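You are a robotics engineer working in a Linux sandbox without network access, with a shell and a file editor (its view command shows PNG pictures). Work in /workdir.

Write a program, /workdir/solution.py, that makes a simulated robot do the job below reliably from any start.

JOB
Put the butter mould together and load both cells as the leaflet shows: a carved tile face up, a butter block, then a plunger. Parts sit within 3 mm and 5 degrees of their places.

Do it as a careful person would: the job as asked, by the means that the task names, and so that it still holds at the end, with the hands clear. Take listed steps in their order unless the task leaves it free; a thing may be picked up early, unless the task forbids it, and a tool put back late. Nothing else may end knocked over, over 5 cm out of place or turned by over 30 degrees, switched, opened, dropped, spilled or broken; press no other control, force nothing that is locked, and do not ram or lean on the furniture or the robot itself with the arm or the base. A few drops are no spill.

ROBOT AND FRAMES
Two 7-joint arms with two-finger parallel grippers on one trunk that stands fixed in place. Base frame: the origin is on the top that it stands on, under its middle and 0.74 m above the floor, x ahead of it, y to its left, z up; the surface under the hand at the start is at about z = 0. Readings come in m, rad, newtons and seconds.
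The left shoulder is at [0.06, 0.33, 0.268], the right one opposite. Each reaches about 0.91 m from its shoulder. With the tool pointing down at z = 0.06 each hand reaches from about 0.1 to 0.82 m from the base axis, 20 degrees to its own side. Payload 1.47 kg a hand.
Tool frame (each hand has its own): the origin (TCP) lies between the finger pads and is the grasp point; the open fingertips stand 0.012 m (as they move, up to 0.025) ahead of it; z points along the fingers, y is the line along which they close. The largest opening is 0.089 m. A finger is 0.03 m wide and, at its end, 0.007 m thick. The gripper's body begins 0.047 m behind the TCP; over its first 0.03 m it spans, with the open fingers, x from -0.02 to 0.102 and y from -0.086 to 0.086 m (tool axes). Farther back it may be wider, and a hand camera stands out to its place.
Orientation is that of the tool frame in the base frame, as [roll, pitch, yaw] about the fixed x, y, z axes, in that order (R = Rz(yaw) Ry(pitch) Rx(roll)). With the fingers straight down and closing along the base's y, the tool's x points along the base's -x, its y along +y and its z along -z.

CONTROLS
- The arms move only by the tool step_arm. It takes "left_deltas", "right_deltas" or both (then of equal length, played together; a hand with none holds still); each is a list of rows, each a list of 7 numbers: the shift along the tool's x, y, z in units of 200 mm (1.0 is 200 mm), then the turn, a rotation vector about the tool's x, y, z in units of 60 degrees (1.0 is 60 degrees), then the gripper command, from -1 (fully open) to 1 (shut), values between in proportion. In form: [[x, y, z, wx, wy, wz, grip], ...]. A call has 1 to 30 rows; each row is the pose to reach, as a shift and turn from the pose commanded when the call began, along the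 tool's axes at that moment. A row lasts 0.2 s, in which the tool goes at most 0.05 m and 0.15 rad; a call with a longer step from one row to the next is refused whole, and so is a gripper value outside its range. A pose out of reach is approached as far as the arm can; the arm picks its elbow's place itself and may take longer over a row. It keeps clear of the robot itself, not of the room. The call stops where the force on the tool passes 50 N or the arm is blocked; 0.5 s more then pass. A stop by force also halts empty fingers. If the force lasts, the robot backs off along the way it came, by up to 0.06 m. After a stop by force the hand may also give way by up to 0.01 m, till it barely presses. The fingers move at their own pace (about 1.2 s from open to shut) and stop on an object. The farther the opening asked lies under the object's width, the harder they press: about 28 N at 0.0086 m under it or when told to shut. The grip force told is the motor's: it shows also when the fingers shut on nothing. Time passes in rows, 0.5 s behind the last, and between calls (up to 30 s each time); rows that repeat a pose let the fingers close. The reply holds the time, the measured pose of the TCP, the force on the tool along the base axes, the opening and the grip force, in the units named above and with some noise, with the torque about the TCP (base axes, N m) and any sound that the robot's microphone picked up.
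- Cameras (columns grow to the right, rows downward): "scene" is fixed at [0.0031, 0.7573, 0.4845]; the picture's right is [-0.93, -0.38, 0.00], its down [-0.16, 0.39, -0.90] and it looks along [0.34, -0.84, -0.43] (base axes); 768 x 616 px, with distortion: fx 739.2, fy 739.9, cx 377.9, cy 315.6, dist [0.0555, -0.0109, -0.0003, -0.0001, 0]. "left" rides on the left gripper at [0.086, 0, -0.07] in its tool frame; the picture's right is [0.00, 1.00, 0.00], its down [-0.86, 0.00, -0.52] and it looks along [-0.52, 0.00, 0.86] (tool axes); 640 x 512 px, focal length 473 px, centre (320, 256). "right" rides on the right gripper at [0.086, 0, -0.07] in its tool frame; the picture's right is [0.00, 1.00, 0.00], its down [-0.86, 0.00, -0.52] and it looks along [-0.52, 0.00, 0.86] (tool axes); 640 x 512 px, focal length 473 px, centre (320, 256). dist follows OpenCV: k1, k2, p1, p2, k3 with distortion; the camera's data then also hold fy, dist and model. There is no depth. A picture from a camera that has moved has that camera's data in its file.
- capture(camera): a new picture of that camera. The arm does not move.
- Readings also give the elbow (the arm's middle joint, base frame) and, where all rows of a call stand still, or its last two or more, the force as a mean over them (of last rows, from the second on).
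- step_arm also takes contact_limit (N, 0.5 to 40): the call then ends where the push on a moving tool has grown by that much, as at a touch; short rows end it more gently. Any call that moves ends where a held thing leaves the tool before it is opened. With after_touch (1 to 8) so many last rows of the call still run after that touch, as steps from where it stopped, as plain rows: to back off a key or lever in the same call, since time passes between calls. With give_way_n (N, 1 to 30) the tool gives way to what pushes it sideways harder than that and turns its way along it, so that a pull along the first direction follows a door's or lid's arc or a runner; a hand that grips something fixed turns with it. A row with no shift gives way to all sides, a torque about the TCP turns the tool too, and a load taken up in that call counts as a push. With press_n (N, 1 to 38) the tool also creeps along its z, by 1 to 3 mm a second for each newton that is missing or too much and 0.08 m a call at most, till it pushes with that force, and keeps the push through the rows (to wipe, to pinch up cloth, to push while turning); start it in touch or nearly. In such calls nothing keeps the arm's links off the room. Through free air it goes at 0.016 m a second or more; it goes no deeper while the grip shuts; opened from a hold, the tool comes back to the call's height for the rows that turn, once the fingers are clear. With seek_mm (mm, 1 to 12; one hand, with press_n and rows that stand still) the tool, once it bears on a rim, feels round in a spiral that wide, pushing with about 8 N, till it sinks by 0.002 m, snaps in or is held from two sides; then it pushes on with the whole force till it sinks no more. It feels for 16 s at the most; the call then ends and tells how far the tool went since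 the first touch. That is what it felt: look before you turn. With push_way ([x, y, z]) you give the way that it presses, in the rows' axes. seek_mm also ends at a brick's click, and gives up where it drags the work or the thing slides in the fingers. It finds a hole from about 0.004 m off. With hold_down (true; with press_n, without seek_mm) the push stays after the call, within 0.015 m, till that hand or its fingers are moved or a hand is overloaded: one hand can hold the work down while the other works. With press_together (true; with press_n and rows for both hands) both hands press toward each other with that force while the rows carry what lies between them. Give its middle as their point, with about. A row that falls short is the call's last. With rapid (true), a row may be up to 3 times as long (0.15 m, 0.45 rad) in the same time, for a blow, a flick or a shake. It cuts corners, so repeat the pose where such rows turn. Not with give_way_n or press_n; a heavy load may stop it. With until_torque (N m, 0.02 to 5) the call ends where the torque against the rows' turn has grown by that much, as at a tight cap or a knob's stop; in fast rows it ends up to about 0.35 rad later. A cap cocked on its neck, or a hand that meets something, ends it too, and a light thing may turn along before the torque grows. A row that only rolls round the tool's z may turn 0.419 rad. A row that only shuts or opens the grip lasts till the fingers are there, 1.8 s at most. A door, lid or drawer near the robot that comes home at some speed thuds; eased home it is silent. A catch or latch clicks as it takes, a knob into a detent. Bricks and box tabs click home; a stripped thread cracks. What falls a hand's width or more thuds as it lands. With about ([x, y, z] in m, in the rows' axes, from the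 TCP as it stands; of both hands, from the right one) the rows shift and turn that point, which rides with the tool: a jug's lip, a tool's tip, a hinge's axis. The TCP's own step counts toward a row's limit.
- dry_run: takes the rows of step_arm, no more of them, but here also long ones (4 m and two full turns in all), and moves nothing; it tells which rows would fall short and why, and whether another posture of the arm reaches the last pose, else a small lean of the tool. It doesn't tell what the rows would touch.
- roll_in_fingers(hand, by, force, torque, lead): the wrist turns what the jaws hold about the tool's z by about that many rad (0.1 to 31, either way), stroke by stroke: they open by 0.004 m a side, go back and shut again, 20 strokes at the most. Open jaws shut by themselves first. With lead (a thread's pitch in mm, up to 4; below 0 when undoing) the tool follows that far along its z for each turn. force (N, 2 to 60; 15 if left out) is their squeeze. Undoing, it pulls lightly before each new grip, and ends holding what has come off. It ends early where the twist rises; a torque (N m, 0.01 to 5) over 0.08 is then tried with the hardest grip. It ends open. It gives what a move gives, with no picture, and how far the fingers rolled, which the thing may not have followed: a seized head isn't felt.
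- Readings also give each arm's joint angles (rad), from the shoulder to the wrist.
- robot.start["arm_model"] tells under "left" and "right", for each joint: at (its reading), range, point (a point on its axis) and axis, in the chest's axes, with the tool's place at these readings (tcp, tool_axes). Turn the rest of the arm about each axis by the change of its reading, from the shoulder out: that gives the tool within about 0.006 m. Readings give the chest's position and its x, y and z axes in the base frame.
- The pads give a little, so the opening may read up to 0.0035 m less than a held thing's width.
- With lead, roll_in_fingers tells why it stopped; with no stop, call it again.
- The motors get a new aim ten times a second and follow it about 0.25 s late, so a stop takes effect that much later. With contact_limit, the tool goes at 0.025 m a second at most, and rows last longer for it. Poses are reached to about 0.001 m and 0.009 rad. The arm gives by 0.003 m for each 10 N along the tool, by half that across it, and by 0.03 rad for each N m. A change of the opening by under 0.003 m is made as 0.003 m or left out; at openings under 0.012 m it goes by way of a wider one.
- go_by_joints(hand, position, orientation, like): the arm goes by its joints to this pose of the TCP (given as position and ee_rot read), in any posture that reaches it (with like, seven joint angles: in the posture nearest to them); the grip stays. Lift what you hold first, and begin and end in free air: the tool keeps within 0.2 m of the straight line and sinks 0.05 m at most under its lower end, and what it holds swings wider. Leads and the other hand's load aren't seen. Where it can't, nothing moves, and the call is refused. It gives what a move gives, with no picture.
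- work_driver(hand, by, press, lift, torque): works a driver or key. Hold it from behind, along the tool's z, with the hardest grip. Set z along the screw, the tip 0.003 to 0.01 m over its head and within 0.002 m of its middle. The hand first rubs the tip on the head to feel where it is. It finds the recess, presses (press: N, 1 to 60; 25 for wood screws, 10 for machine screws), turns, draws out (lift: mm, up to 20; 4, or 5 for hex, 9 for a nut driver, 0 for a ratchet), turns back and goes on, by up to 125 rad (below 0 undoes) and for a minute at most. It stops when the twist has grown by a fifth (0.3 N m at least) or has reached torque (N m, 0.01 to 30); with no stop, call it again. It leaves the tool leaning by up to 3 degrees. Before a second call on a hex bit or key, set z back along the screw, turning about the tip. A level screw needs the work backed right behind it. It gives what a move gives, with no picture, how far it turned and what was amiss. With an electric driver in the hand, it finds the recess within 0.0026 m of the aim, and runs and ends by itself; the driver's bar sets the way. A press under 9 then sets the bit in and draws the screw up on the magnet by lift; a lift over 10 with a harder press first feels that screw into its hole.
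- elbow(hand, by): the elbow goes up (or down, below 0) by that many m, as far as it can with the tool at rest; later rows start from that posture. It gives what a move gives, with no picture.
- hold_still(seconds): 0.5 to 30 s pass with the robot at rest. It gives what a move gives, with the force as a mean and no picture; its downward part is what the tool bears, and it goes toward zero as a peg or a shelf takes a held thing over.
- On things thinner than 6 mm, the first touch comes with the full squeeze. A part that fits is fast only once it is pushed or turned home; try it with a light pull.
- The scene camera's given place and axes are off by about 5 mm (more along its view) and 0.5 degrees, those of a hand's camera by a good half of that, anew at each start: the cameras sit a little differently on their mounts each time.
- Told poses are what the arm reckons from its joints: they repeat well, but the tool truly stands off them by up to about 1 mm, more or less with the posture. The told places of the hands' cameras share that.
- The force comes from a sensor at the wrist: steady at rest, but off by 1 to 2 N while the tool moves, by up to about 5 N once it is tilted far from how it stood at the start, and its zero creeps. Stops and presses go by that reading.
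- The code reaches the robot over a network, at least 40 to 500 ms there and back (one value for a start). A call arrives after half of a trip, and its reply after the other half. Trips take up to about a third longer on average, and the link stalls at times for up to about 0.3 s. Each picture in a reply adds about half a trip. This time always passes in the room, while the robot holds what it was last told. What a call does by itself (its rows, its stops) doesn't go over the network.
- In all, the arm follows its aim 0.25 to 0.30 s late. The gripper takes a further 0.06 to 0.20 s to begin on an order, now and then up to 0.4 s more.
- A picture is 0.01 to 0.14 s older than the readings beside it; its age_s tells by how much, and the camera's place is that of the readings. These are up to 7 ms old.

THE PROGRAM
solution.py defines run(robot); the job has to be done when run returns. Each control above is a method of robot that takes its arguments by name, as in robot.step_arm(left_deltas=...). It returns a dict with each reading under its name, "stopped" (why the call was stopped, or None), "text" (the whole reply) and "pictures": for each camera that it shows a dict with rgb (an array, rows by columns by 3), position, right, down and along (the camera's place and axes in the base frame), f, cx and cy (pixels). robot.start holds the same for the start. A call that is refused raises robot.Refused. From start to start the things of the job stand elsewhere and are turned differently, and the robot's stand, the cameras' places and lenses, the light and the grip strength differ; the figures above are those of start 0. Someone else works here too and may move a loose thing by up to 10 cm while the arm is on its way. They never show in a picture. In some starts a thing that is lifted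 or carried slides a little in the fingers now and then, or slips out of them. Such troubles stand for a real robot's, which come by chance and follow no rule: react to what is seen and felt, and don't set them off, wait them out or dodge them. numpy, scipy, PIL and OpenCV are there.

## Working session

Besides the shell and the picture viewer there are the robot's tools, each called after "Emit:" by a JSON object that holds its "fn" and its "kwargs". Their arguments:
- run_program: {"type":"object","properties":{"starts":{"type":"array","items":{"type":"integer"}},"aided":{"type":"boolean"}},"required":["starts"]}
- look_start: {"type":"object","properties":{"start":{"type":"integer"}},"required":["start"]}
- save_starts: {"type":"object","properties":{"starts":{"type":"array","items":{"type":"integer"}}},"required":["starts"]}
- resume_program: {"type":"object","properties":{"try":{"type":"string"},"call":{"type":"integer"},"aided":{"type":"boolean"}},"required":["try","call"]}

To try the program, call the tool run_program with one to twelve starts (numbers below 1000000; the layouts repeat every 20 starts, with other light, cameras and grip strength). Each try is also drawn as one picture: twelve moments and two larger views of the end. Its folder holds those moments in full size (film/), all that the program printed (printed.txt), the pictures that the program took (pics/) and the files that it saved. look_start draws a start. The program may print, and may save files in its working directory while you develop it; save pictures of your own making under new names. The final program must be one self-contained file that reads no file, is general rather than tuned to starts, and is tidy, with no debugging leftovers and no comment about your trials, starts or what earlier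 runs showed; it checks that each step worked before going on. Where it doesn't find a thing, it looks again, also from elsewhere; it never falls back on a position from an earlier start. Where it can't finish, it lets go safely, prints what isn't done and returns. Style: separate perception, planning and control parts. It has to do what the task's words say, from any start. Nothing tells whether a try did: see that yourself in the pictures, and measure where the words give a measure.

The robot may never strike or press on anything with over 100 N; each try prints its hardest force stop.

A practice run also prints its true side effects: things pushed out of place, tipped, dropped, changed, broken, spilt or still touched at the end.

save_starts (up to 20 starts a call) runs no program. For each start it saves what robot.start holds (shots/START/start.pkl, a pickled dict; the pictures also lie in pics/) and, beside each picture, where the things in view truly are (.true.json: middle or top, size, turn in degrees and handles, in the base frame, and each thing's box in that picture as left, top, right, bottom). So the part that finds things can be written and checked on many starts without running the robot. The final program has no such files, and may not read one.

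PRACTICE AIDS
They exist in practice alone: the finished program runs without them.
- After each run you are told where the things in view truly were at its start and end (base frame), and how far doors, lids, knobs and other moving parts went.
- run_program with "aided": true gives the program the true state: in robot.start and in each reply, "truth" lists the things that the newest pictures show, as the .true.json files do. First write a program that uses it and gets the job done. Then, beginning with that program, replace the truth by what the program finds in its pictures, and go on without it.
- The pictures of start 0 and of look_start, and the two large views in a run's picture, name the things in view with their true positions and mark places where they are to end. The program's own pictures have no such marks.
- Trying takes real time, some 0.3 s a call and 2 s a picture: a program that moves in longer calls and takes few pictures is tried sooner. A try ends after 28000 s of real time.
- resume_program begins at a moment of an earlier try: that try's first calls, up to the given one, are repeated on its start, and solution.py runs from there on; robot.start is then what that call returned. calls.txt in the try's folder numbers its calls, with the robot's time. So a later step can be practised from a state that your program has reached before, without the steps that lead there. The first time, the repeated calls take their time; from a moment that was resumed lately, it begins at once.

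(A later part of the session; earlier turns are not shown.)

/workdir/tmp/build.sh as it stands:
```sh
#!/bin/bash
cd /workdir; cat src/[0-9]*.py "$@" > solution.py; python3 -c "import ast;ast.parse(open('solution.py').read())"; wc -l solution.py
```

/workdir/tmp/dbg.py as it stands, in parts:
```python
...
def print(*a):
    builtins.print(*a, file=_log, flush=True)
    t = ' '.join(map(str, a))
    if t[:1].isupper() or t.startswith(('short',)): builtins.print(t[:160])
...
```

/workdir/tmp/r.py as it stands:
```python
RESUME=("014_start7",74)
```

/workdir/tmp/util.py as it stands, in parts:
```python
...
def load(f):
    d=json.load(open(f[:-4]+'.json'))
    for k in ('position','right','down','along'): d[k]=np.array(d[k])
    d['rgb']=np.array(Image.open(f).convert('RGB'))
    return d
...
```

```bash
cd /workdir && sed -n 270,302p src/30_perception.py; cat src/40_planning.py
```

```text
            poses.append(pose)
    peaks = np.argwhere((best == ndimage.maximum_filter(best, 3)) & (best > 0.12))
    peaks = sorted(map(tuple, peaks), key=lambda p: -best[p])[:most]
    DBG.peaks = [best[p] for p in peaks]  #DBG
    return [shift(xs[p], ys[p], floor) @ poses[best_pose[p]] for p in peaks]


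def overlap(a, b):
    """How deep two things reach into each other."""
    if np.linalg.norm(a.centre - b.centre) > a.shape.radius + b.shape.radius:
        return 0.0
    return max(-box_distance(apply(inverse(two.pose) @ one.pose, one.shape.inner), two.shape.boxes).min()
               for one, two in ((a, b), (b, a)))


def likeness(picture, shape, fit, others):
    """How well a fit's edges and colour are borne out, from 0 to 1."""
    colour = picture.colour_of(shape, fit.pose, others)
    return fit.support * (0.8 if colour is None else picture.camera.colour_match(shape, colour) ** 0.25)


def candidates(pictures, shape, known, count):
    """Things of a shape that one camera's pictures may show apart from the known things."""
    found = []
    for picture in pictures:
        for pose in sweep_plane(picture, shape, TRAY_FLOOR / 2, 2 * count + 2):
            if any(overlap(Thing(shape, pose), other) > 1.5 for other in known):
                continue
            fit = fit_resting([picture], shape, pose, known, reaches=(7, 5, 3, 2))
            if fit.count < 0.2 * len(shape.points) or likeness(picture, shape, fit, known) < 0.5:
                continue
            fits = [fit if other is picture else fit_resting([other], shape, fit.pose, known, 2, reaches=(4, 2, 2))
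                    for other in pictures]


# ------------------------------------------------------------------ planning

FINGERS_DOWN = turn(y=np.pi)
SHOULDER_HEIGHT, SHOULDER_RADIUS = 268.0, 90.0
WRIST_BEHIND, WRIST_ASIDE = 247.0, 76.0


def hand_pose(position, heading, lean=0.0):
    """The hand pointing down, its camera looking toward the heading, its fingers leaning that way."""
    return shift(*position) @ turn(z=heading) @ turn(y=-lean) @ FINGERS_DOWN


def heading_of(pose):
    return np.arctan2(-pose[0, 1], pose[1, 1])


def viewpoint(camera, target, distance, heading, slant):
    """The hand's pose from which its camera sees the target at that distance and slant."""
    along = camera.mount[:3, 2]
    hand = hand_pose((0, 0, 0), heading, slant - np.arctan2(-along[0], along[2]))
    return shift(*(np.asarray(target) - apply(hand @ camera.mount, np.array([0, 0, distance])))) @ hand


class Handling:
    """How a kind of part is gripped and fitted.

    side: the hand whose tray it comes on; depth: how far below its top the fingertips reach;
    width: its thickness there; gaps: air between part and open finger when picking and when letting go;
    entry, home: heights above its place at which it first meets the mould, and under which it is safely in;
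    play: room along x and y there; lowest: height under which the fingertips would meet the mould;
    press: how far under its place it is aimed; squeeze: by how much the opening asked lies under the width;
    setback: grip behind its middle, so that the camera sees both of its ends.
    """

    def __init__(self, side, depth, width, gaps, entry, home, play, lowest=0, press=4, squeeze=10, setback=0):
        self.side, self.depth, self.width, self.gaps = side, depth, width, gaps
        self.entry, self.home, self.play, self.lowest, self.press = entry, home, np.array(play), lowest, press
        self.squeeze, self.setback = squeeze, setback


HANDLING = {
    TILE: Handling("right", depth=12, width=52, gaps=(5.5, 5), entry=4, home=2, play=(1.2, 1.5)),
    WALL: Handling("left", depth=27, width=14, gaps=(8, 6), entry=10, home=4, play=(1.0, 0.5)),
    BOARD: Handling("left", depth=21, width=10, gaps=(9, 6), entry=66, home=4, play=(1.0, 0.7), setback=4),
    YOKE: Handling("left", depth=11, width=16, gaps=(8, 0.7), entry=28, home=5.8, play=(1.2, 0.8), lowest=97),
    BUTTER: Handling("right", depth=14, width=50, gaps=(5.5, 4), entry=62, home=42, play=(1.0, 1.0), lowest=98.5,
                     squeeze=3.9),
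    PLUNGER: Handling("right", depth=21, width=28, gaps=(8, 6), entry=22, home=4, play=(1.1, 1.1), press=0),
}
NUDGES = [(0, 0), (0, 0), (1, 0), (0, 0.9), (-1, 0), (0, -0.9), (0, 0), (1.8, 0), (0, 1.6), (-1.8, 0), (0, -1.6)]


def hand_boxes(opening):
    return np.vstack([finger_boxes(opening), [box((-20, 102), 86, (-77, -47)), box((-40, 125), 60, (-130, -77))]])


@functools.cache
def hand_points(opening):
    boxes = hand_boxes(opening)
    return np.vstack([fill_boxes(boxes[:-2], 6.0), fill_boxes(boxes[-2:], 14.0)])


def clearance(points, things):
    """The least distance of the points from the table and from the things."""
    near = [t for t in things if np.linalg.norm(points[::20] - t.centre, axis=1).min() < t.shape.radius + 40]
    return min([points[:, 2].min()] + [box_distance(apply(inverse(t.pose), points), t.shape.boxes).min() for t in near])


def fingertip_height(hand, opening):
    return apply(hand, hand_points(opening))[:, 2].min()


def strain(arm, hand):
    """How awkward a pose is: the last joint near a stop, or the elbow nearly folded or stretched."""
    wrist = arm.wrist_for(hand)
    way = apply(hand, np.array([0, 0, -WRIST_BEHIND])) - [*arm.shoulder, SHOULDER_HEIGHT]
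    along = way @ hand[:3, 2]
    span = np.hypot(along, np.sqrt(way @ way - along ** 2) - WRIST_ASIDE)
    return (4 * max(0, rad(35) - wrist) + 0.3 * abs(wrist - rad(130)) + 3 * max(0, wrist - rad(290))
            + max(0, 166 - span) / 6 + max(0, span - 590) / 8)


class Grasp:
    """A hand's pose in a part's frame, with the part's width between the pads and a cost for a poor hold."""

    def __init__(self, shape, pose, width, cost, fitting):
        self.pose, self.width, self.cost, self.fitting = pose, width, cost, fitting
        self.opened = min(width + 2 * HANDLING[shape].gaps[0], FULL_OPENING - 1)
        self.closed = max(0, width - HANDLING[shape].squeeze)


def fitting_grasps(shape, leans=rad([0, 6, 12, 18, 24, -6, -12, -18]), slides=(0,)):
    """The grasps from above with which a part can be fitted; a leaning hand grips less deep, as a corner leads."""
    handling = HANDLING[shape]
    grasps = []
    for angle, lean, slide in itertools.product(np.arange(0, 6, min(shape.symmetry, np.pi)), leans, slides):
        fingertips = shift(z=shape.high[2] - handling.depth + 11 * abs(np.sin(lean))) @ turn(z=angle)
        pose = fingertips @ hand_pose((handling.setback + slide, 0, 0), 0, lean) @ shift(z=-fingertip_reach(handling.width))
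        grasps.append(Grasp(shape, pose, handling.width, 4 * abs(lean) + abs(slide) / 10, fitting=True))
    return grasps


def lifting_grasps(thing):
    """Grasps on two opposite faces of a fallen part, from those of its sides that face upward."""
    shape, grasps = thing.shape, []
    solid = fill_boxes(shape.boxes, 2.0)
    for axes in Rotation.create_group("O").as_matrix():
        points = solid @ axes
        if (thing.pose[:3, :3] @ axes)[2, 2] > -0.69:
            continue
        for x, spare in itertools.product(np.arange(points[:, 0].min(), points[:, 0].max(), 6.0), (2, 5)):
            band = points[np.abs(points[:, 0] - x) < 15]
            tip = min(band[:, 2].min() + 22, band[:, 2].max() - spare)
            held = band[band[:, 2] <= tip]
            if tip - band[:, 2].min() < 4.9:
                continue
            low, high = held[:, 1].min(), held[:, 1].max()
            pads = [held[np.abs(held[:, 1] - side) < 0.5, 0] for side in (low, high)]
            hold = min(pad.max() for pad in pads) - max(pad.min() for pad in pads)
            if high - low < 78 and hold > 7:
                pose = make_pose(rotation=axes) @ shift(x, (low + high) / 2, tip - fingertip_reach(high - low))
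                off_centre = abs(x - shape.centre @ axes[:, 0])
                grasps.append(Grasp(shape, pose, high - low, 20 / hold + off_centre / 20 + spare / 4, fitting=False))
    return grasps


def choose_taking_grasp(shape, giving, opening):
    """The fitting grasp that keeps clear of another hand, posed in the part's frame; None if none does."""
    options = []
    for grasp in fitting_grasps(shape, leans=[0], slides=(0, -5, 5, -10, 10) if shape in (WALL, YOKE) else (0,)):
        room = box_distance(apply(inverse(giving) @ grasp.pose, hand_points(grasp.opened)), hand_boxes(opening)).min()
        if room > 3 and giving[:3, 2] @ grasp.pose[:3, 2] < 0.5:
            options.append((grasp.cost - min(room, 12) / 4, grasp))
    return min(options, key=lambda option: option[0], default=(0, None))[1]


def meeting_poses(shape, left, right):
    """Poses of a part in mid-air at which two hands, posed in its frame, come at it each from its own side."""
    across = right[:3, 2] - left[:3, 2]
    upward = -(right[:3, 2] + left[:3, 2])
    opposed = np.linalg.norm(upward) < 0.5
    upward = left[:3, 0] + right[:3, 0] if opposed else upward
    rotation = Rotation.align_vectors([[0, 1, 0], [0, 0, 1]], [across, upward])[0].as_matrix()
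    return [shift(340, 0, 300) @ turn(y=rad(pitch)) @ make_pose(rotation=rotation) @ shift(*-shape.centre)
            for pitch in ((0, 90, -90, 180) if opposed else (0, -20, -40, 20))]


def seatings(shape, place, in_hand):
    """The poses that equal a place by the part's symmetry and leave the fingers closing along its y."""
    poses = [place @ turn(z=angle) for angle in np.arange(0, 2 * np.pi - 0.1, shape.symmetry)]
    return [pose for pose in poses if abs((inverse(place) @ pose @ inverse(in_hand))[1, 1]) > 0.7]


def choose_grasp(arms, thing, place, others):
    """The arm and the grasp with room for the hand and an easy reach at both ends, or None for a part out of reach.

    A fallen part may need a grasp from which the other hand takes it over.
    """
    shape = thing.shape
    grasps = [grasp for grasp in fitting_grasps(shape) if (thing.pose @ grasp.pose)[2, 2] < -0.69]
    if not thing.upright:
        grasps += [grasp for grasp in lifting_grasps(thing) if choose_taking_grasp(shape, grasp.pose, grasp.opened)]
    options = []
    for arm, grasp in itertools.product(arms, grasps):
        hand = thing.pose @ grasp.pose
        points = apply(hand, hand_points(grasp.opened))
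        cost = strain(arm, hand) + grasp.cost + 12 * (arm.side != HANDLING[shape].side)
        if grasp.fitting:
            cost += min(strain(arm, pose @ grasp.pose) for pose in seatings(shape, place, inverse(grasp.pose)))
        else:
            cost += 6 + 2 * max(0, thing.body[:, 2].min() + 1 - fingertip_height(hand, grasp.width))
        cost += max(0, SHOULDER_RADIUS - np.linalg.norm(points[:, :2] - arm.shoulder, axis=1).min()) / 5
        cost += 8 * sum(abs(hand[:3, 1] @ tried[:3, 1]) > 0.9 and np.linalg.norm(hand[:2, 3] - tried[:2, 3]) < 20
                        for tried in arm.touched)
        cost += 4 * sum(np.linalg.norm(to_twist(inverse(tried) @ hand) / [20, 20, 20, 0.1, 0.1, 0.1]) < 1.4
                        for tried in arm.unreached)
        if cost < 60:
            options.append((cost + 1.5 * max(0, 4 - clearance(points, others)), arm, grasp))
    DBG.cost = min([option[0] for option in options] + [99])  #DBG
    return min(options, key=lambda option: option[0], default=None)


def approach_of(thing, grasp, outward):
    """The way back from a grasp that is nearest to outward, and how far along it the fingertips clear the part."""
    hand = thing.pose @ grasp.pose
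    way = outward - (outward @ hand[:3, 1]) * hand[:3, 1]
    way /= np.linalg.norm(way)
    fingers = apply(hand, fill_boxes(finger_boxes(grasp.width), 40.0))
    return way, (thing.body @ way).max() - (fingers @ way).min()


def choose_touch(arm, thing, opening):
    """The hand's pose with its fingertips on the middle of a thing's top, as upright as the arm allows."""
    options = []
    for quarter_turns, lean in itertools.product(range(4), rad([0, 6, 12, 18, -6, -12, -18])):
        hand = thing.pose @ hand_pose((0, 0, 0), quarter_turns * np.pi / 2, lean) @ shift(z=10 - fingertip_reach(opening))
        hand = shift(z=thing.body[:, 2].max() - fingertip_height(hand, opening)) @ hand
        options.append((strain(arm, hand) + 6 * abs(lean), hand))
    return min(options, key=lambda option: option[0])[1]


def seat_for(scene, shape, place):
    """Where a part has to go: boards and yokes follow the walls, which have play in their slots."""
    if shape not in (BOARD, YOKE):
        return scene.base.pose @ place
    walls = [inverse(scene.base.pose) @ t.pose for t in scene.seated if t.shape is WALL]
    low, high = sorted((apply(wall, np.array([place[0, 3] * np.sign(wall[0, 0]), 0, 76])) for wall in walls),
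                       key=lambda end: end[1])
    middle, way = (low + high) / 2, high - low
    return scene.base.pose @ shift(middle[0], middle[1], place[2, 3]) @ turn(z=np.arctan2(way[1], way[0]))
```

```bash
cd /workdir && cat src/50_control.py; cat tmp/dbg.py tmp/resume.py tmp/sub.py
```

```text
# ------------------------------------------------------------------- control

class Arm:
    """Moves one hand. Rows count from the commanded pose, so an estimate of that is kept."""

    STEP, SWING, ROWS = 40.0, 0.13, 30

    def __init__(self, robot, side):
        self.robot, self.side = robot, side
        self.sign = 1 if side == "left" else -1
        self.shoulder = np.array([60.0, 330.0 * self.sign])
        self.reading = robot.start
        self.aim, self.aim_weight = self.pose, 1
        self.opening_asked = FULL_OPENING
        self.camera = Camera(robot.start["pictures"][side], self.pose)
        self.touched, self.unreached = [], []

    @property
    def pose(self):
        rotation = Rotation.from_euler("xyz", self.reading[self.side + "_ee_rot"]).as_matrix()
        return make_pose(1000 * np.array(self.reading[self.side + "_position"]), rotation)

    @property
    def opening(self):
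        return 1000 * self.reading[self.side + "_grip_width"]

    @property
    def force(self):
        return np.array(self.reading[self.side + "_contact_force"])

    @property
    def gripping(self):
        return self.reading[self.side + "_gripper_force"] > 1.2 and self.opening > self.opening_asked + 0.2

    def azimuth(self, position):
        way = np.asarray(position)[:2] - self.shoulder
        return np.arctan2(way[1], way[0])

    def wrist_for(self, pose):
        """Turn of the wrist that a pose needs: 0 to 2 pi between the last joint's two stops."""
        return (self.sign * (heading_of(pose) - self.azimuth(pose[:3, 3])) + rad(15)) % (2 * np.pi) - rad(15)

    def wrist_now(self):
        joint = self.reading[self.side + "_joint angles"][6] + np.pi
        return joint + wrap(self.wrist_for(self.pose) - joint)

    def call(self, control, **arguments):
        """Calls one of the robot's controls; tells whether it ran to its end."""
        try:
            self.reading = control(**arguments)
        except self.robot.Refused as refusal:
            print("Refused:", refusal)
            return False
        if self.reading["stopped"]: print('   stopped:', self.reading["stopped"][:95], self.pose[:3, 3].round(1), self.force, round(self.opening, 1))  #DBG
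        return not self.reading["stopped"]

    def lose_aim(self):
        self.aim, self.aim_weight = self.pose, 0

    def play(self, poses, **options):
        """Goes through the poses, one a row; tells whether it came to their end."""
        grip = float(np.clip(1 - 2 * self.opening_asked / FULL_OPENING, -1, 1))
        for first in range(0, len(poses), self.ROWS):
            chunk = poses[first:first + self.ROWS]
            twists = [to_twist(inverse(self.aim) @ pose) for pose in chunk]
            rows = [[*(t[:3] / 200).tolist(), *(t[3:] / rad(60)).tolist(), grip] for t in twists]
            if not self.call(self.robot.step_arm, **{self.side + "_deltas": rows}, **options):
                self.lose_aim()
                return False
            self.aim = chunk[-1]
        return True

    def line(self, goal, step=None, wrist=None):
        """Poses along the straight way to the goal; the wrist keeps between its stops."""
        start = self.aim
        swing = wrap(heading_of(goal) - heading_of(start))
        if wrist is not None:
            rough = (self.sign * (wrist - self.wrist_now())
                     + self.azimuth(goal[:3, 3]) - self.azimuth(start[:3, 3]))
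            swing = rough + wrap(swing - rough)
        lean = Rotation.from_matrix((inverse(turn(z=swing) @ start) @ goal)[:3, :3]).as_rotvec()
        way = goal[:3, 3] - start[:3, 3]
        count = int(max(np.linalg.norm(way) / (step or self.STEP),
                        (abs(swing) + np.linalg.norm(lean)) / self.SWING)) + 1
        return [make_pose(start[:3, 3] + s * way, (turn(z=s * swing) @ start @ turn(*(s * lean)))[:3, :3])
                for s in np.arange(1, count + 1) / count]

    def move(self, goal, step=None, wrist=None):
        """A move through free air; tells whether the goal was reached."""
        for _ in range(2):
            poses = self.line(goal, step, wrist)
            for first in range(0, len(poses), 18):
                last = [goal] if first + 18 >= len(poses) else []
                if not self.play(poses[first:first + 18] + last):
                    return False
            miss = to_twist(inverse(self.aim) @ self.pose)
            if np.linalg.norm(miss[:3]) < 3 and np.linalg.norm(miss[3:]) < rad(1.5):
                self.aim_weight = min(self.aim_weight + 1, 6)
                self.aim = self.aim @ from_twist(miss / self.aim_weight)
                return True
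            print('short', self.side, goal[:3, 3].round(), miss.round(2), self.reading[self.side + "_joint angles"])  #DBG
            self.lose_aim()
        return False

    def travel(self, goal):
        return self.move(goal, wrist=self.wrist_for(goal))

    def rise_to(self, height, step=None):
        return self.aim[2, 3] >= height or self.move(shift(z=height - self.aim[2, 3]) @ self.aim, step)

    def feel(self, goal, step, limit):
        """Goes straight toward the goal in short rows; tells whether it met something."""
        return not self.play(self.line(goal, step), contact_limit=limit)

    def seek(self, force):
        """Bears down on a rim and feels round for the slot beside it."""
        down = (-self.aim[2, :3]).tolist()
        self.play([self.aim] * 3, press_n=force, seek_mm=2.5, push_way=down)
        self.lose_aim()

    def wipe(self, change, force):
        """Presses down lightly and keeps that push while the hand's pose undergoes a change."""
        down = (-self.aim[2, :3]).tolist()
        self.play([self.aim] * 6, press_n=force, push_way=down)
        self.lose_aim()
        goal = change @ self.aim
        self.play(self.line(goal, 0.6) + [goal] * 2, press_n=force, push_way=down)
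        self.lose_aim()

    def back_off(self, way=UP):
        self.play([shift(*(distance * way)) @ self.aim for distance in (2, 5, 9, 14, 20, 28, 40, 55, 55)])

    def is_at(self, goal):
        if np.linalg.norm(self.pose[:3, 3] - goal[:3, 3]) < 3:
            return True
        self.lose_aim()
        return False

    def weigh(self):
        """Force and torque on the tool at rest."""
        self.play([self.aim] * 3)
        return self.force, np.array(self.reading[self.side + "_moment"])

    def swing_to(self, goal):
        """Goes by its joints to a pose high in the air, in a plain posture; tells whether it got there."""
        self.call(self.robot.go_by_joints, hand=self.side, position=(goal[:3, 3] / 1000).tolist(),
                  orientation=Rotation.from_matrix(goal[:3, :3]).as_euler("xyz").tolist(),
                  like=[0.2, 0, 0, 2.1, 0, 1, -1])
        self.lose_aim()
        return np.linalg.norm(to_twist(inverse(goal) @ self.pose) / [9, 9, 9, 0.1, 0.1, 0.1]) < 1

    def swing_home(self):
        self.swing_to(hand_pose((380, 250 * self.sign, 300), rad(110) * self.sign))

    def untwist(self):
        """Brings an arm whose shoulder has wound itself up back to a plain posture."""
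        joints = self.reading[self.side + "_joint angles"]
        if max(abs(joints[0]), abs(joints[2])) > 2.2 and self.rise_to(280):
            print('untwist', joints)  #DBG
            self.swing_home()

    def settle(self, goal, misfit):
        """Comes at the goal anew until the misfit is under 1, as each approach ends a little differently."""
        self.move(goal)
        for attempt in range(14):
            if misfit(self.pose) < 1 + 0.06 * attempt:
                break
            way = 2.4 * attempt
            aside = shift(2 * np.cos(way), 2 * np.sin(way), 2) @ goal @ turn(z=rad(1.1) * np.cos(1.7 * way))
            self.play([aside])
            self.move(goal)
        print('   settled', attempt, round(misfit(self.pose), 2))  #DBG

    def set_opening(self, opening):
        self.opening_asked = opening
        self.play([self.aim] * 2)

    def picture(self):
        data = self.robot.capture(camera=self.side)
        DBG.picture(self, data)  #DBG
        return Picture(data["pictures"][self.side], self.camera, self.opening)


import pickle, time, builtins, traceback
np.set_printoptions(suppress=True, linewidth=200)
_log = open('log.txt', 'w')
def print(*a):
    builtins.print(*a, file=_log, flush=True)
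    t = ' '.join(map(str, a))
    if t[:1].isupper() or t.startswith(('short',)): builtins.print(t[:160])
def tw(pose):
    return (to_twist(pose) * [1, 1, 1, 57.3, 57.3, 57.3]).round(2)
class _Dbg:
    n = 0; t0 = time.time(); tag = ''; save = True; job = None
    def picture(self, arm, data):
        d = dict(data['pictures'][arm.side]); d['side'] = arm.side; d['opening'] = arm.opening; d['truth'] = data.get('truth'); d['tag'] = self.tag
        d['told_mount'] = arm.camera.told_mount; d['mount'] = arm.camera.mount; d['cast'] = arm.camera.cast; d['clock'] = arm.reading['clock']
        j = self.job
        if j is not None:
            d['things'] = [(t.shape.name, t.pose, t in j.scene.seated) for t in j.scene.things()]
            d['load'] = j.load and (j.load.shape.name, j.load.in_hand)
        self.n += 1
        if self.save:
            d['rgb'] = cv2.imencode('.png', d['rgb'])[1]
            pickle.dump(d, open(f'p{self.n:03d}.pkl', 'wb'))
    def lost(self, load):
        self.tag = 'lost'; load.arm.picture()
DBG = _Dbg()
_init = Job.__init__
def _new(self, robot):
    _init(self, robot); DBG.job = self
Job.__init__ = _new
_run = run
def run(robot):
    _run(robot)
    builtins.print('pictures', DBG.n, 'real', round(time.time() - DBG.t0))

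import glob
def run(robot):
    robot.start['pictures'] = {s: robot.capture(camera=s)['pictures'][s] for s in ('left', 'right')}
    job = Job(robot)
    files = sorted(glob.glob('/workdir/runs/%s/p*.pkl' % RESUME[0]))[:RESUME[1]]
    for f in files:
        d = pickle.load(open(f, 'rb')); job.arms[d['side']].camera.mount = d['mount']; job.arms[d['side']].camera.cast = d.get('cast', np.zeros(2))
    SH = {s.name: s for s in [BASE, *LEAFLET]}; s = job.scene
    for n, pose, seated in d['things']:
        t = Thing(SH[n], make_pose(pose[:3, 3], Rotation.from_matrix(pose[:3, :3]).as_matrix()))
        if n == 'base': s.base = t
        elif seated:
            t.place = min(LEAFLET[t.shape], key=lambda pl: np.linalg.norm((s.base.pose @ pl)[:3, 3] - pose[:3, 3])); s.seated.append(t)
        else: s.loose.append(t)
    job.working = job.arms[d['side']]
    job.working.opening_asked = job.working.opening
    job.survey = lambda: None
    try:
        globals().get('prepare', lambda job: None)(job)
        job.assemble(); print('Done')
    except Trouble as trouble:
        print('Not done', trouble)
    job.withdraw()
def sub(f,a,b):
    f='/workdir/src/'+{'g':'10_geometry','k':'20_kit','p':'30_perception','l':'40_planning','c':'50_control','j':'60_job'}[f]+'.py'
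    s=open(f).read(); assert s.count(a)==1,(f,a,s.count(a)); open(f,'w').write(s.replace(a,b))
def between(f,a,b,new):
    f='/workdir/src/'+{'g':'10_geometry','k':'20_kit','p':'30_perception','l':'40_planning','c':'50_control','j':'60_job'}[f]+'.py'
    s=open(f).read(); assert s.count(a)==1,(a,s.count(a)); i=s.index(a); j=s.index(b,i+1) if b else len(s); open(f,'w').write(s[:i]+new+s[j:])
```

```bash
cd /workdir && cat src/60_job.py
```

```text
# ------------------------------------------------------------------- the job

class Trouble(Exception):
    """A step did not work; spot is where to look again."""

    def __init__(self, text, spot=None):
        super().__init__(text)
        self.spot = spot


class Load:
    """A part in a hand: the grasp, the part's pose in the tool's frame, and a pose in which it can be set down."""

    def __init__(self, arm, shape, grasp, in_hand, origin):
        self.arm, self.shape, self.grasp, self.in_hand, self.origin = arm, shape, grasp, in_hand, origin
        self.knocked = False

    @property
    def thing(self):
        return Thing(self.shape, self.arm.pose @ self.in_hand)

    @property
    def hang(self):
        return max(25, apply(self.in_hand, self.shape.body)[:, 2].max())

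    @property
    def held(self):
        return self.arm.gripping and abs(self.arm.opening - self.grasp.width) < 5


class Job:
    def __init__(self, robot):
        self.arms = {side: Arm(robot, side) for side in ("left", "right")}
        self.scene = Scene()
        self.working = None
        self.load = None

    def carried(self):
        return [self.load.thing] if self.load else []

    # Getting about

    def park(self, arm):
        arm.rise_to(230)
        arm.travel(hand_pose((300, 480 * arm.sign, 290), rad(70) * arm.sign))

    def take_turn(self, arm):
        if self.working not in (None, arm):
            self.park(self.working)
        self.working = arm
        arm.untwist()

    def arm_for(self, shape, position):
        arm = self.arms[HANDLING[shape].side]
        if np.linalg.norm(position[:2] - arm.shoulder) > 700:
            arm = min(self.arms.values(), key=lambda other: np.linalg.norm(position[:2] - other.shoulder))
        return arm

    def fly(self, arm, goal):
        """Up, over everything and carefully down to the goal; tells whether it got there untouched."""
        hang = self.load.hang if self.load else 25
        height = max(thing.body[:, 2].max() for thing in self.scene.things()) + hang + 15
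        above = shift(z=max(0, height - goal[2, 3])) @ goal
        if not (arm.rise_to(height, 20) and arm.travel(above)):
            return False
        return above[2, 3] - goal[2, 3] < 0.1 or not arm.feel(goal, 5, 6) and arm.is_at(goal)

    # Looking

    def view(self, arm, spot, distance=430, wrist=110, heading=None):
        spot = np.array([min(spot[0], 480), spot[1], 0])
        if heading is None:
            heading = arm.azimuth(spot) + arm.sign * rad(wrist)
        arm.rise_to(210, 20)
        if not self.load:
            arm.opening_asked = FULL_OPENING
        arm.travel(viewpoint(arm.camera, spot, distance, heading, 0))
        DBG.tag = 'view'  #DBG
        return arm.picture()

    def overview(self, columns=(330,)):
        pictures = []
        for arm, rows in ((self.arms["left"], (400, 210, 30)), (self.arms["right"], (-500, -320, -130))):
            self.take_turn(arm)
            pictures += [self.view(arm, (x, y), heading=arm.sign * rad(90)) for x in columns for y in rows]
        return pictures

    def calibrate(self, arm):
        self.take_turn(arm)
        for _ in range(3):
            spot = self.scene.base.pose[:3, 3] + [0, 0, 240]
            pictures = []
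            for wrist in rad([230, 140, 50]):
                arm.travel(hand_pose(spot, arm.azimuth(spot) + arm.sign * wrist))
                pictures.append(arm.picture())
            pictures.append(self.view(arm, spot, 335))
            pose = calibrate(pictures)
            if pose is not None:
                return self.scene.move_base(pose)
            self.find_mould(arm)
        raise Trouble("the %s camera does not show the mould's base well enough" % arm.side)

    def survey(self):
        pictures = self.overview()
        if not self.scene.find_base(pictures) and not self.scene.find_base(self.overview((220, 440))):
            raise Trouble("the mould's base is not to be found")
        self.calibrate(self.arms["right"])
        self.calibrate(self.arms["left"])
        self.scene.find_loose(pictures)

    def find_mould(self, arm):
        for aside in ([0, 0], [60, 80], [-60, -80], [-60, 80], [60, -80]):
            picture = self.view(arm, self.scene.base.centre[:2] + aside, 460)
            if self.scene.find_base([picture], self.carried()):
                return
        raise Trouble("the mould is not to be found")

    def view_mould(self, arm, place, distance, wrist=110):
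        """A picture from right above a place in the mould, which is looked for if it has been moved."""
        for _ in range(2):
            picture = self.view(arm, (self.scene.base.pose @ place)[:3, 3], distance, wrist)
            if self.scene.track_base(picture):
                break
            self.find_mould(arm)
        return picture

    def look_round(self, shape, spot):
        """Renews what is known of the loose parts about a spot; one of that shape may have fallen there."""
        arm = self.arm_for(shape, spot)
        self.take_turn(arm)
        spot = np.array([np.clip(spot[0], 230, 430), spot[1]])
        pictures = [self.view(arm, spot + aside, 400) for aside in ([0, 0], [55, 75], [55, -75], [-75, 0])]
        self.scene.find_loose(pictures)
        self.scene.find_fallen(pictures, shape)

    def find_part(self, shape):
        """A loose part of a shape, the nearest to the mould first; None if none is missing there any more."""
        scene = self.scene
        for columns in ((330,), (220, 440), (170, 290, 410), None):
            things = [thing for thing in scene.loose if thing.shape is shape]
            if things or not scene.free_places(shape):
                return min(things, key=lambda thing: np.linalg.norm(thing.centre - scene.base.centre), default=None)
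            if columns:
                pictures = self.overview(columns)
                scene.find_loose(pictures)
                if not any(thing.shape is shape for thing in scene.loose):
                    scene.find_fallen(pictures, shape)
        raise Trouble("no %s is to be found" % shape.name)

    # Picking

    def confirm(self, arm, thing, play, least):
        """Corrects a part's pose from close by; gives how far it was off."""
        picture, others = arm.picture(), self.scene.things(thing)
        fitter = fit_resting if thing.upright else fit_lying
        starts = [thing.pose, thing.pose @ turn(z=np.pi)] if thing.shape is WALL and thing.upright else [thing.pose]
        fits = [fitter([picture], thing.shape, pose, others, play, reaches=(12, 8, 5, 3, 3)) for pose in starts]
        fit = max(fits, key=lambda fit: fit.support)
        print('  ', DBG.tag, tw(inverse(thing.pose) @ fit.pose), [round(f.support, 2) for f in fits], fit.count)  #DBG
        if fit.support < least:
            raise Trouble("the %s is not where it was seen" % thing.shape.name, thing.centre)
        before, thing.pose = thing.centre, fit.pose
        return np.linalg.norm((thing.centre - before)[:2])

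    def close_in(self, arm, thing, grasp, outward):
        """From a little way off, brings the open fingers round a part, looking at it on the way."""
        name, before = thing.shape.name, thing.pose
        DBG.tag = 'hover'  #DBG
        self.confirm(arm, thing, 8 if thing.upright else 2, 0.55)
        if thing.pose[:3, 0] @ before[:3, 0] < 0:
            grasp.pose = turn(z=np.pi) @ grasp.pose
        hand = thing.pose @ grasp.pose
        way, depth = approach_of(thing, grasp, outward)
        arm.move(shift(*(way * (depth + 12))) @ hand)
        if arm.feel(hand, 4, 5):
            swing = fingertip_reach(grasp.width) - fingertip_reach(grasp.opened)
            if (arm.pose[:3, 3] - hand[:3, 3]) @ way + swing > 5:
                arm.touched.append(hand)
                raise Trouble("the fingers met something beside the %s" % name, thing.centre)
            arm.move(shift(*(way * (swing + 1))) @ arm.aim)
        elif not arm.is_at(hand):
            arm.unreached.append(hand)
            raise Trouble("the hand did not reach the %s" % name, thing.centre)
        DBG.tag = 'down'  #DBG
        if self.confirm(arm, thing, 2 if thing.upright else 1, 0.45) > 3:
            raise Trouble("the %s has moved" % name, thing.centre)

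    def grip(self, arm, thing, grasp, outward):
        """Grips a part from a little way off and gives the load; if that fails, the open hand backs off."""
        try:
            self.close_in(arm, thing, grasp, outward)
            arm.set_opening(grasp.closed)
            print('   shut', round(arm.opening, 1), arm.reading[arm.side + '_gripper_force'], arm.force, tw(inverse(thing.pose @ grasp.pose) @ arm.pose), arm.reading[arm.side + '_joint angles'])  #DBG
            off = to_twist(inverse(thing.pose @ grasp.pose) @ arm.pose) * [1, 0, 1, 0, 1, 0]
            load = Load(arm, thing.shape, grasp, inverse(grasp.pose @ from_twist(off)), thing.pose)
            if not load.held:
                arm.touched.append(arm.pose)
                raise Trouble("the fingers did not close on the %s" % thing.shape.name, thing.centre)
            return load
        except Trouble:
            arm.set_opening(grasp.opened)
            arm.back_off(approach_of(thing, grasp, outward)[0])
            raise

    def pick(self, thing, place):
        """Takes a loose part so that it can be fitted."""
        shape = thing.shape
        choice = choose_grasp(self.arms.values(), thing, place, self.scene.things(thing))
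        if choice is None:
            raise Trouble("no hand can take the %s as it lies" % shape.name, thing.centre)
        _, arm, grasp = choice
        self.take_turn(arm)
        print(shape.name, arm.side, 'at', arm.reading['clock'], 'picture', DBG.n, 'cost', round(DBG.cost, 1), 'lean', round(np.degrees(tilt_of(thing.pose @ grasp.pose @ FINGERS_DOWN))), 'wrist', round(np.degrees(arm.wrist_for(thing.pose @ grasp.pose))), 'r', round(np.linalg.norm(thing.centre[:2] - arm.shoulder)), 'width', grasp.width, grasp.fitting)  #DBG
        hand = thing.pose @ grasp.pose
        way, depth = approach_of(thing, grasp, UP)
        arm.opening_asked = grasp.opened
        if not self.fly(arm, shift(*(way * (depth + 25))) @ hand):
            arm.unreached.append(hand)
            raise Trouble("the way to the %s is not free" % shape.name, thing.centre)
        self.load = self.grip(arm, thing, grasp, UP)
        self.load.knocked = not thing.upright
        self.scene.loose.remove(thing)
        arm.move(shift(*(14 * way)) @ arm.aim, 5)
        self.check_load()
        if not grasp.fitting:
            self.hand_over()

    def hand_over(self):
        """Rights the load: the other hand takes it in mid-air with a fitting grasp."""
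        load = self.load
        giver, shape = load.arm, load.shape
        taker = next(arm for arm in self.arms.values() if arm is not giver)
        giving = inverse(load.in_hand)
        grasp = choose_taking_grasp(shape, giving, load.grasp.width + 6)
        if grasp is None:
            raise Trouble("the other hand cannot take the %s" % shape.name, load.origin[:3, 3])
        giver.rise_to(280, 20)
        self.check_load()
        taker.rise_to(280)
        taker.set_opening(grasp.opened)
        try:
            for pose in meeting_poses(shape, *((giving, grasp.pose) if giver.side == "left" else (grasp.pose, giving))):
                if giver.swing_to(pose @ giving) and taker.swing_to(pose @ grasp.pose @ shift(z=-130)):
                    break
            else:
                raise Trouble("the hands cannot meet", load.origin[:3, 3])
            self.check_load()
            thing, outward = load.thing, -taker.pose[:3, 2]
            way, depth = approach_of(thing, grasp, outward)
            taker.move(shift(*(way * (depth + 25))) @ thing.pose @ grasp.pose, 20)
            self.load = self.grip(taker, thing, grasp, outward)
            lay = Thing(shape, load.origin)
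            self.load.origin = shift(*lay.centre[:2], lay.body[:, 2].min()) @ turn(z=yaw_of(lay.pose))
            self.load.knocked = True
            giver.set_opening(min(load.grasp.width + 6, FULL_OPENING))
        except Trouble as trouble:
            raise Trouble(str(trouble), trouble.spot if self.load is None else load.origin[:3, 3])
        finally:
            self.working = self.load.arm if self.load else giver
            empty = taker if self.working is giver else giver
            empty.back_off(-empty.pose[:3, 2])
            empty.move(empty.aim @ shift(z=-60))
            empty.swing_home()
            self.park(empty)
            self.working.swing_home()
        self.check_load()

    def check_load(self):
        load = self.load
        if not load.held:
            spot = load.thing.centre
            print('LOST', load.shape.name, spot.round(), load.arm.opening, load.arm.reading['clock'])  #DBG
            self.let_go(load.grasp.width + 2 * HANDLING[load.shape].gaps[1])
            raise Trouble("the %s slipped out of the fingers" % load.shape.name, spot)

    def look_at_load(self):
        """Measures the held part's pose in the hand; gives the picture."""
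        load = self.load
        self.check_load()
        DBG.tag = 'over'  #DBG
        picture = load.arm.picture()
        fit = fit_held(picture, load.shape, load.in_hand, self.scene.things(), load.knocked and load.shape is not BUTTER)
        if fit.support > 0.45:
            load.in_hand = fit.pose
        return picture

    def let_go(self, opening):
        load, self.load = self.load, None
        load.arm.set_opening(opening)
        load.arm.back_off(approach_of(load.thing, load.grasp, UP)[0])

    def put_back(self):
        """Sets the held part down where it was taken from."""
        load = self.load
        goal = load.origin @ inverse(load.in_hand)
        if self.fly(load.arm, shift(z=20) @ goal):
            load.arm.feel(shift(z=-6) @ goal, 2, 4)
            if load.arm.pose[2, 3] - goal[2, 3] > 3 and load.shape in (WALL, BOARD) and load.grasp.fitting:
                load.arm.seek(5)
        self.scene.loose.append(load.thing)
        self.let_go(load.grasp.opened)

    # Fitting

    def bring_over(self, place):
        """Carries the load to just above its place; gives the part's seat as seen from there."""
        load, scene = self.load, self.scene
        arm, shape = load.arm, load.shape
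        for _ in range(5):
            seat = min(seatings(shape, place, load.in_hand),
                       key=lambda pose: strain(arm, scene.base.pose @ pose @ inverse(load.in_hand)))
            goal = shift(z=HANDLING[shape].entry + 12) @ scene.base.pose @ seat @ inverse(load.in_hand)
            near = np.linalg.norm((inverse(goal) @ arm.pose)[:2, 3]) < 15
            arrived = arm.move(goal, 10) if near else self.fly(arm, goal)
            picture = self.look_at_load()
            if scene.track_base(picture, [load.thing]):
                if shape in (BOARD, YOKE):
                    scene.track_walls(picture, [load.thing])
                if arrived:
                    return seat_for(scene, shape, place) @ inverse(place) @ seat
            else:
                self.find_mould(arm)
        raise Trouble("the hand does not get over the mould")

    def lower_into(self, seat, search):
        """Lines the load up and lowers it by touch, feeling round for the slot if told to; tells whether it went in."""
        load = self.load
        arm, shape, handling = load.arm, load.shape, HANDLING[load.shape]
        goal = seat @ inverse(load.in_hand)
        foot = shape.body[shape.body[:, 2] < 0.1]

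        def misfit(tool):
            misses = apply(inverse(seat) @ tool @ load.in_hand, foot) - foot
            return (np.abs(misses[:, :2]) / (0.55 * handling.play)).max()

        def height():
            return (inverse(seat) @ load.thing.pose)[2, 3]

        def stops_before(level, step, limit):
            target = shift(z=max(level, handling.lowest - fingertip_height(goal, arm.opening))) @ goal
            return arm.aim[2, 3] - target[2, 3] > step and arm.feel(target, step, limit)

        arm.settle(shift(z=handling.entry + 3) @ goal, misfit)
        self.check_load()
        goal = shift(z=goal[2, 3] - arm.pose[2, 3]) @ arm.pose
        if not (stops_before(handling.entry - 4, 1, 3) or stops_before(4, 3, 5)):
            stops_before(-handling.press, 1, 4)
        print('   down to', tw(inverse(seat) @ load.thing.pose), arm.force, arm.reading[arm.side + '_moment'])  #DBG
        if search and handling.home < height() < handling.entry + 2.5:
            arm.seek(5)
            print('   sought to', tw(inverse(seat) @ load.thing.pose), arm.force)  #DBG
        self.check_load()
        return height() < handling.home

    def put(self, place):
        """Fits the load into its place and lets go of it; gives the part as it should now sit."""
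        load = self.load
        handling = HANDLING[load.shape]
        for attempt, nudge in enumerate(NUDGES):
            seat = self.bring_over(place)
            search = attempt > 1 and load.shape in (TILE, WALL, BOARD)
            if self.lower_into(seat @ shift(*(nudge * handling.play)), search):
                self.let_go(handling.width + 2 * handling.gaps[1])
                self.scene.seated.append(Thing(load.shape, seat, place))
                return self.scene.seated[-1]
            load.knocked = True
        raise Trouble("the %s does not go in" % load.shape.name)

    def centre_butter(self, arm, thing):
        """The fingers cannot follow butter down its cell, so it lands askew; a light touch slides it to the middle."""
        for wrist in (110, 110, 150, 70, 110, 150):
            picture = self.view_mould(arm, thing.place, 320, wrist)
            seat = self.scene.base.pose @ thing.place
            pose = locate_butter(picture, seat)
            if pose is None:
                continue
            distance, angle = misplacement(BUTTER, pose, seat)
            if distance < 1.4 and angle < rad(3):
                return
            hand = choose_touch(arm, Thing(BUTTER, pose), 16)
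            arm.opening_asked = 16
            if self.fly(arm, shift(z=5) @ hand) and arm.feel(shift(z=-4) @ hand, 0.5, 1.5):
                arm.wipe(seat @ inverse(pose), 3)
            arm.back_off()
        print("A butter block may lie off the middle of its cell.")

    def inspect(self, arm, thing):
        """Checks a part just let go of, from where the hand is and, in doubt, from both sides."""
        scene, astray = self.scene, []
        DBG.tag = 'check'  #DBG
        for wrist in (None, 60, 200):
            picture = arm.picture() if wrist is None else self.view_mould(arm, thing.place, 340, wrist)
            scene.track_base(picture)
            pose = scene.fit_seated(picture, thing)
            if pose is not None and is_placed(thing.shape, pose, scene.base.pose @ thing.place):
                return
            astray += [] if pose is None else [pose]
        if len(astray) > 1:
            scene.seated.remove(thing)
            scene.loose.append(Thing(thing.shape, astray[0]))
            raise Trouble("the %s does not sit in its place" % thing.shape.name)

    def fit_next(self, shape):
        """Fits one more part of a shape, or gets things back in order after a trouble."""
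        thing = self.find_part(shape)
        if thing is None:
            return
        place = self.scene.free_places(shape)[0]
        try:
            self.pick(thing, self.scene.base.pose @ place)
            thing = self.put(place)
            if shape is not BUTTER:
                self.inspect(self.working, thing)
        except Trouble as trouble:
            print("Trying again:", trouble)
            if self.load:
                self.put_back()
            if trouble.spot is None:
                self.find_mould(self.working)
            else:
                self.look_round(shape, trouble.spot)

    def check_all(self):
        picture = self.view_mould(self.working, np.eye(4), 360)
        for thing in self.scene.seated:
            pose = self.scene.fit_seated(picture, thing)
            if pose is not None and not is_placed(thing.shape, pose, self.scene.base.pose @ thing.place):
                print("A %s may be out of its place." % thing.shape.name)

    def assemble(self):
        self.survey()
        for shape, places in LEAFLET.items():
            for _ in range(len(places) + 7):
                if self.scene.free_places(shape):
                    self.fit_next(shape)
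            if self.scene.free_places(shape):
                raise Trouble("the %s could not be fitted" % shape.name)
            for thing in self.scene.seated if shape is BUTTER else ():
                if thing.shape is BUTTER:
                    self.centre_butter(self.working, thing)
        self.check_all()

    def withdraw(self):
        if self.load:
            self.put_back()
        if self.working:
            self.park(self.working)


def run(robot):
    job = Job(robot)
    try:
        job.assemble()
        print("The mould is put together and both cells are loaded.")
    except Trouble as trouble:
        missing = ["%d x %s" % (count, shape.name) for shape, count in job.scene.unseated().items() if count]
        print("Not done: %s. Not fitted: %s." % (trouble, ", ".join(missing)))
    job.withdraw()
```

```bash
cd /workdir && ls runs | tail -30; grep -n "" runs/019_start119/calls.txt | awk -F: '{print}' | grep -n -E " 32[5-9]\.| 33[0-5]\." | head -20; head -5 runs/019_start119/calls.txt; tail -20 runs/019_start119/log.txt
```

```text
015_start7
016_start7
017_start7
018_start7
019_start100
019_start101
019_start105
019_start111
019_start114
019_start115
019_start116
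019_start119
020_start116
021_start7
022_start7
023_start114
024_start114
025_start7
026_start121
026_start122
026_start123
026_start124
026_start125
026_start126
026_start128
026_start130
026_start131
026_start133
026_start136
026_start138
181:181:181 325.4 s step_arm
182:182:182 327.0 s step_arm
183:183:183 328.4 s step_arm
184:184:184 328.6 s capture
185:185:185 330.0 s step_arm
186:186:186 333.6 s step_arm
187:187:187 333.8 s capture
1 4.3 s step_arm
2 4.5 s capture
3 6.5 s step_arm
4 6.8 s capture
5 9.0 s step_arm
   base [-0.22 -0.38  0.2  -0.   -0.01 -0.09] 0.85 351
   wall [ 0.11  0.03 -0.02  0.11 -0.    0.11] 0.94 105
   wall [ 0.03 -0.16 -0.02  0.01 -0.    0.03] 0.89 117
   settled 0 0.92
   bears [-0.4 -0.1 -0.1] [ 0.05 -0.06 -0.01]
   stopped: stopped in row 5 (left hand): the force on the tool changed by as much as was asked; the comman [ 336.3 -118.2  111.1] [-0.3  0.5  0.1] 10.0
   down to [ 0.72  0.53  1.8   0.07 -0.04  0.03] [-0.3  0.5  0.1] [-0.05, -0.06, 0.0]
   base [-0.01  0.04  0.02  0.    0.    0.1 ] 0.86 316
   check [-0.59  0.28  0.52 -0.02 -0.42 -0.15] 1.0 38 1.0 0.4
cross board left at 314.1 picture 39 cost 0.5 lean 0 wrist 50 r 299
   hover [ 0.84  0.92  0.84 -0.   -0.    0.19] [0.91] 68
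   down [ 0.07 -0.07  0.43 -0.    0.   -0.09] [1.0] 70
   shut 10.0 28.0 [-0.4  0.3 -0.1] [-0.25  0.16  0.32 -0.1   0.06 -0.17] [0.442, -0.302, 0.211, 2.822, 0.106, 0.62, -2.353]
   stopped: stopped in row 5 (left hand): the held thing left the tool; the commanded pose is now the measu [303.2 151.7 162.1] [-0.8  0.5 -0.3] 0.0
LOST cross board [299. 151.  85.] 0.0 328.4
Trying again: the cross board slipped out of the fingers
loose [('nger', [420, -525, 2], 0.98), ('nger', [310, -528, 1], 0.98), ('lock', [417, -430, 1], 0.97), ('yoke', [293, 210, 4], 0.97), ('lock', [284, -428, 1], 0.96), ('yoke', [279, 265, 2], 0.92)]
loose [('nger', [420, -525, 2], 0.98), ('nger', [310, -528, 1], 0.98), ('lock', [417, -430, 1], 0.97), ('lock', [284, -428, 1], 0.96), ('yoke', [279, 264, 3], 0.88)]
loose [('nger', [420, -525, 2], 0.99), ('lock', [417, -430, 2], 0.98), ('lock', [283, -429, 2], 0.97), ('nger', [309, -528, 1], 0.97), ('yoke', [279, 264, 3], 0.91)]
Not done: no cross board is to be found. Not fitted: 1 x cross board, 2 x yoke, 2 x butter block, 2 x plunger.
```

```bash
cd /workdir && echo 'RESUME=("019_start119",42)
def prepare(job):
    job.look_round(BOARD, np.array([299., 151., 85.]))
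' > tmp/r.py; tmp/build.sh tmp/dbg.py tmp/resume.py tmp/r.py; python3 - <<'E'
import pickle
d=pickle.load(open('/workdir/runs/019_start119/p042.pkl','rb'))
print(d['tag'],d['side'],d['load'] and d['load'][0],[(n,p[:3,3].round().tolist(),s) for n,p,s in d['things']])
E
```

```text
1719 solution.py
lost left None [('base', [403.0, -120.0, -1.0], False), ('carved tile', [370.0, -121.0, 25.0], True), ('carved tile', [436.0, -120.0, 25.0], True), ('long wall', [404.0, -155.0, 19.0], True), ('long wall', [402.0, -85.0, 19.0], True), ('cross board', [403.0, -121.0, 29.0], True), ('cross board', [337.0, -122.0, 29.0], True), ('plunger', [420.0, -525.0, 2.0], False), ('plunger', [310.0, -528.0, 1.0], False), ('butter block', [417.0, -430.0, 1.0], False), ('yoke', [293.0, 210.0, 4.0], False), ('butter block', [284.0, -428.0, 1.0], False), ('yoke', [280.0, 264.0, 3.0], False)]
```

Emit:
{"fn": "resume_program", "kwargs": {"try": "019_start119", "call": 185, "aided": true}}

```text
start 119: the program ran to its end; ended at 745 s after 230 calls; force stops 0; side effects: none; picture: runs/027_start119/film.png
truly, at the start (base frame, m): mould base middle [0.402, -0.12, 0.015], turned -178.0 degrees; long mould wall middle [0.436, 0.194, 0.042], turned -77.0 degrees; long mould wall middle [0.387, 0.182, 0.042], turned 103.0 degrees; cross board middle [0.297, 0.151, 0.041], turned -77.0 degrees; cross board middle [0.308, 0.102, 0.041], turned -77.0 degrees; cross board middle [0.32, 0.053, 0.041], turned -77.0 degrees; mould yoke middle [0.278, 0.265, 0.022], turned -77.0 degrees; mould yoke middle [0.291, 0.211, 0.022], turned -77.0 degrees; carved tile middle [0.413, -0.334, 0.012], turned -84.0 degrees; butter block middle [0.416, -0.429, 0.024], turned -91.0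 degrees; butter plunger middle [0.419, -0.524, 0.03], turned -88.0 degrees; carved tile middle [0.303, -0.337, 0.012], turned -93.0 degrees; butter block middle [0.283, -0.428, 0.024], turned -17.0 degrees; butter plunger middle [0.309, -0.527, 0.03], turned -83.0 degrees; print tray middle [0.361, -0.43, 0.006], turned -88.0 degrees; mould leaflet middle [0.679, -0.088, 0.133], turned -90.0 degrees
truly, at the end (base frame, m): mould base middle [0.402, -0.12, 0.015], turned -178.0 degrees; long mould wall middle [0.4, -0.085, 0.058], turned -178.0 degrees; long mould wall middle [0.402, -0.155, 0.058], turned 2.0 degrees; cross board middle [0.468, -0.118, 0.067], turned 2.0 degrees; cross board middle [0.336, -0.122, 0.067], turned 2.0 degrees; cross board middle [0.402, -0.12, 0.067], turned 2.0 degrees; mould yoke middle [0.314, -0.123, 0.086], turned -179.0 degrees; mould yoke middle [0.489, -0.117, 0.086], turned -178.0 degrees; butter plunger middle [0.37, -0.121, 0.108], turned -88.0 degrees; butter plunger middle [0.435, -0.119, 0.108], turned -88.0 degrees; yellow t-shirt middle [0.31, 0.502, 0.022], its own corners (two of the hem, then the upper outer ends) [[0.333, 0.451, 0.003], [0.304, 0.506, 0.002], [0.372, 0.534, 0.001], [0.195, 0.458, 0.002]], the middle of its top edge [0.275, 0.547, 0.002], 22% lying open; print tray middle [0.361, -0.43, 0.006], turned -88.0 degrees; wall tray middle [0.353, 0.174, 0.006], turned -77.0 degrees
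A plunger may be out of its place.
Done
```

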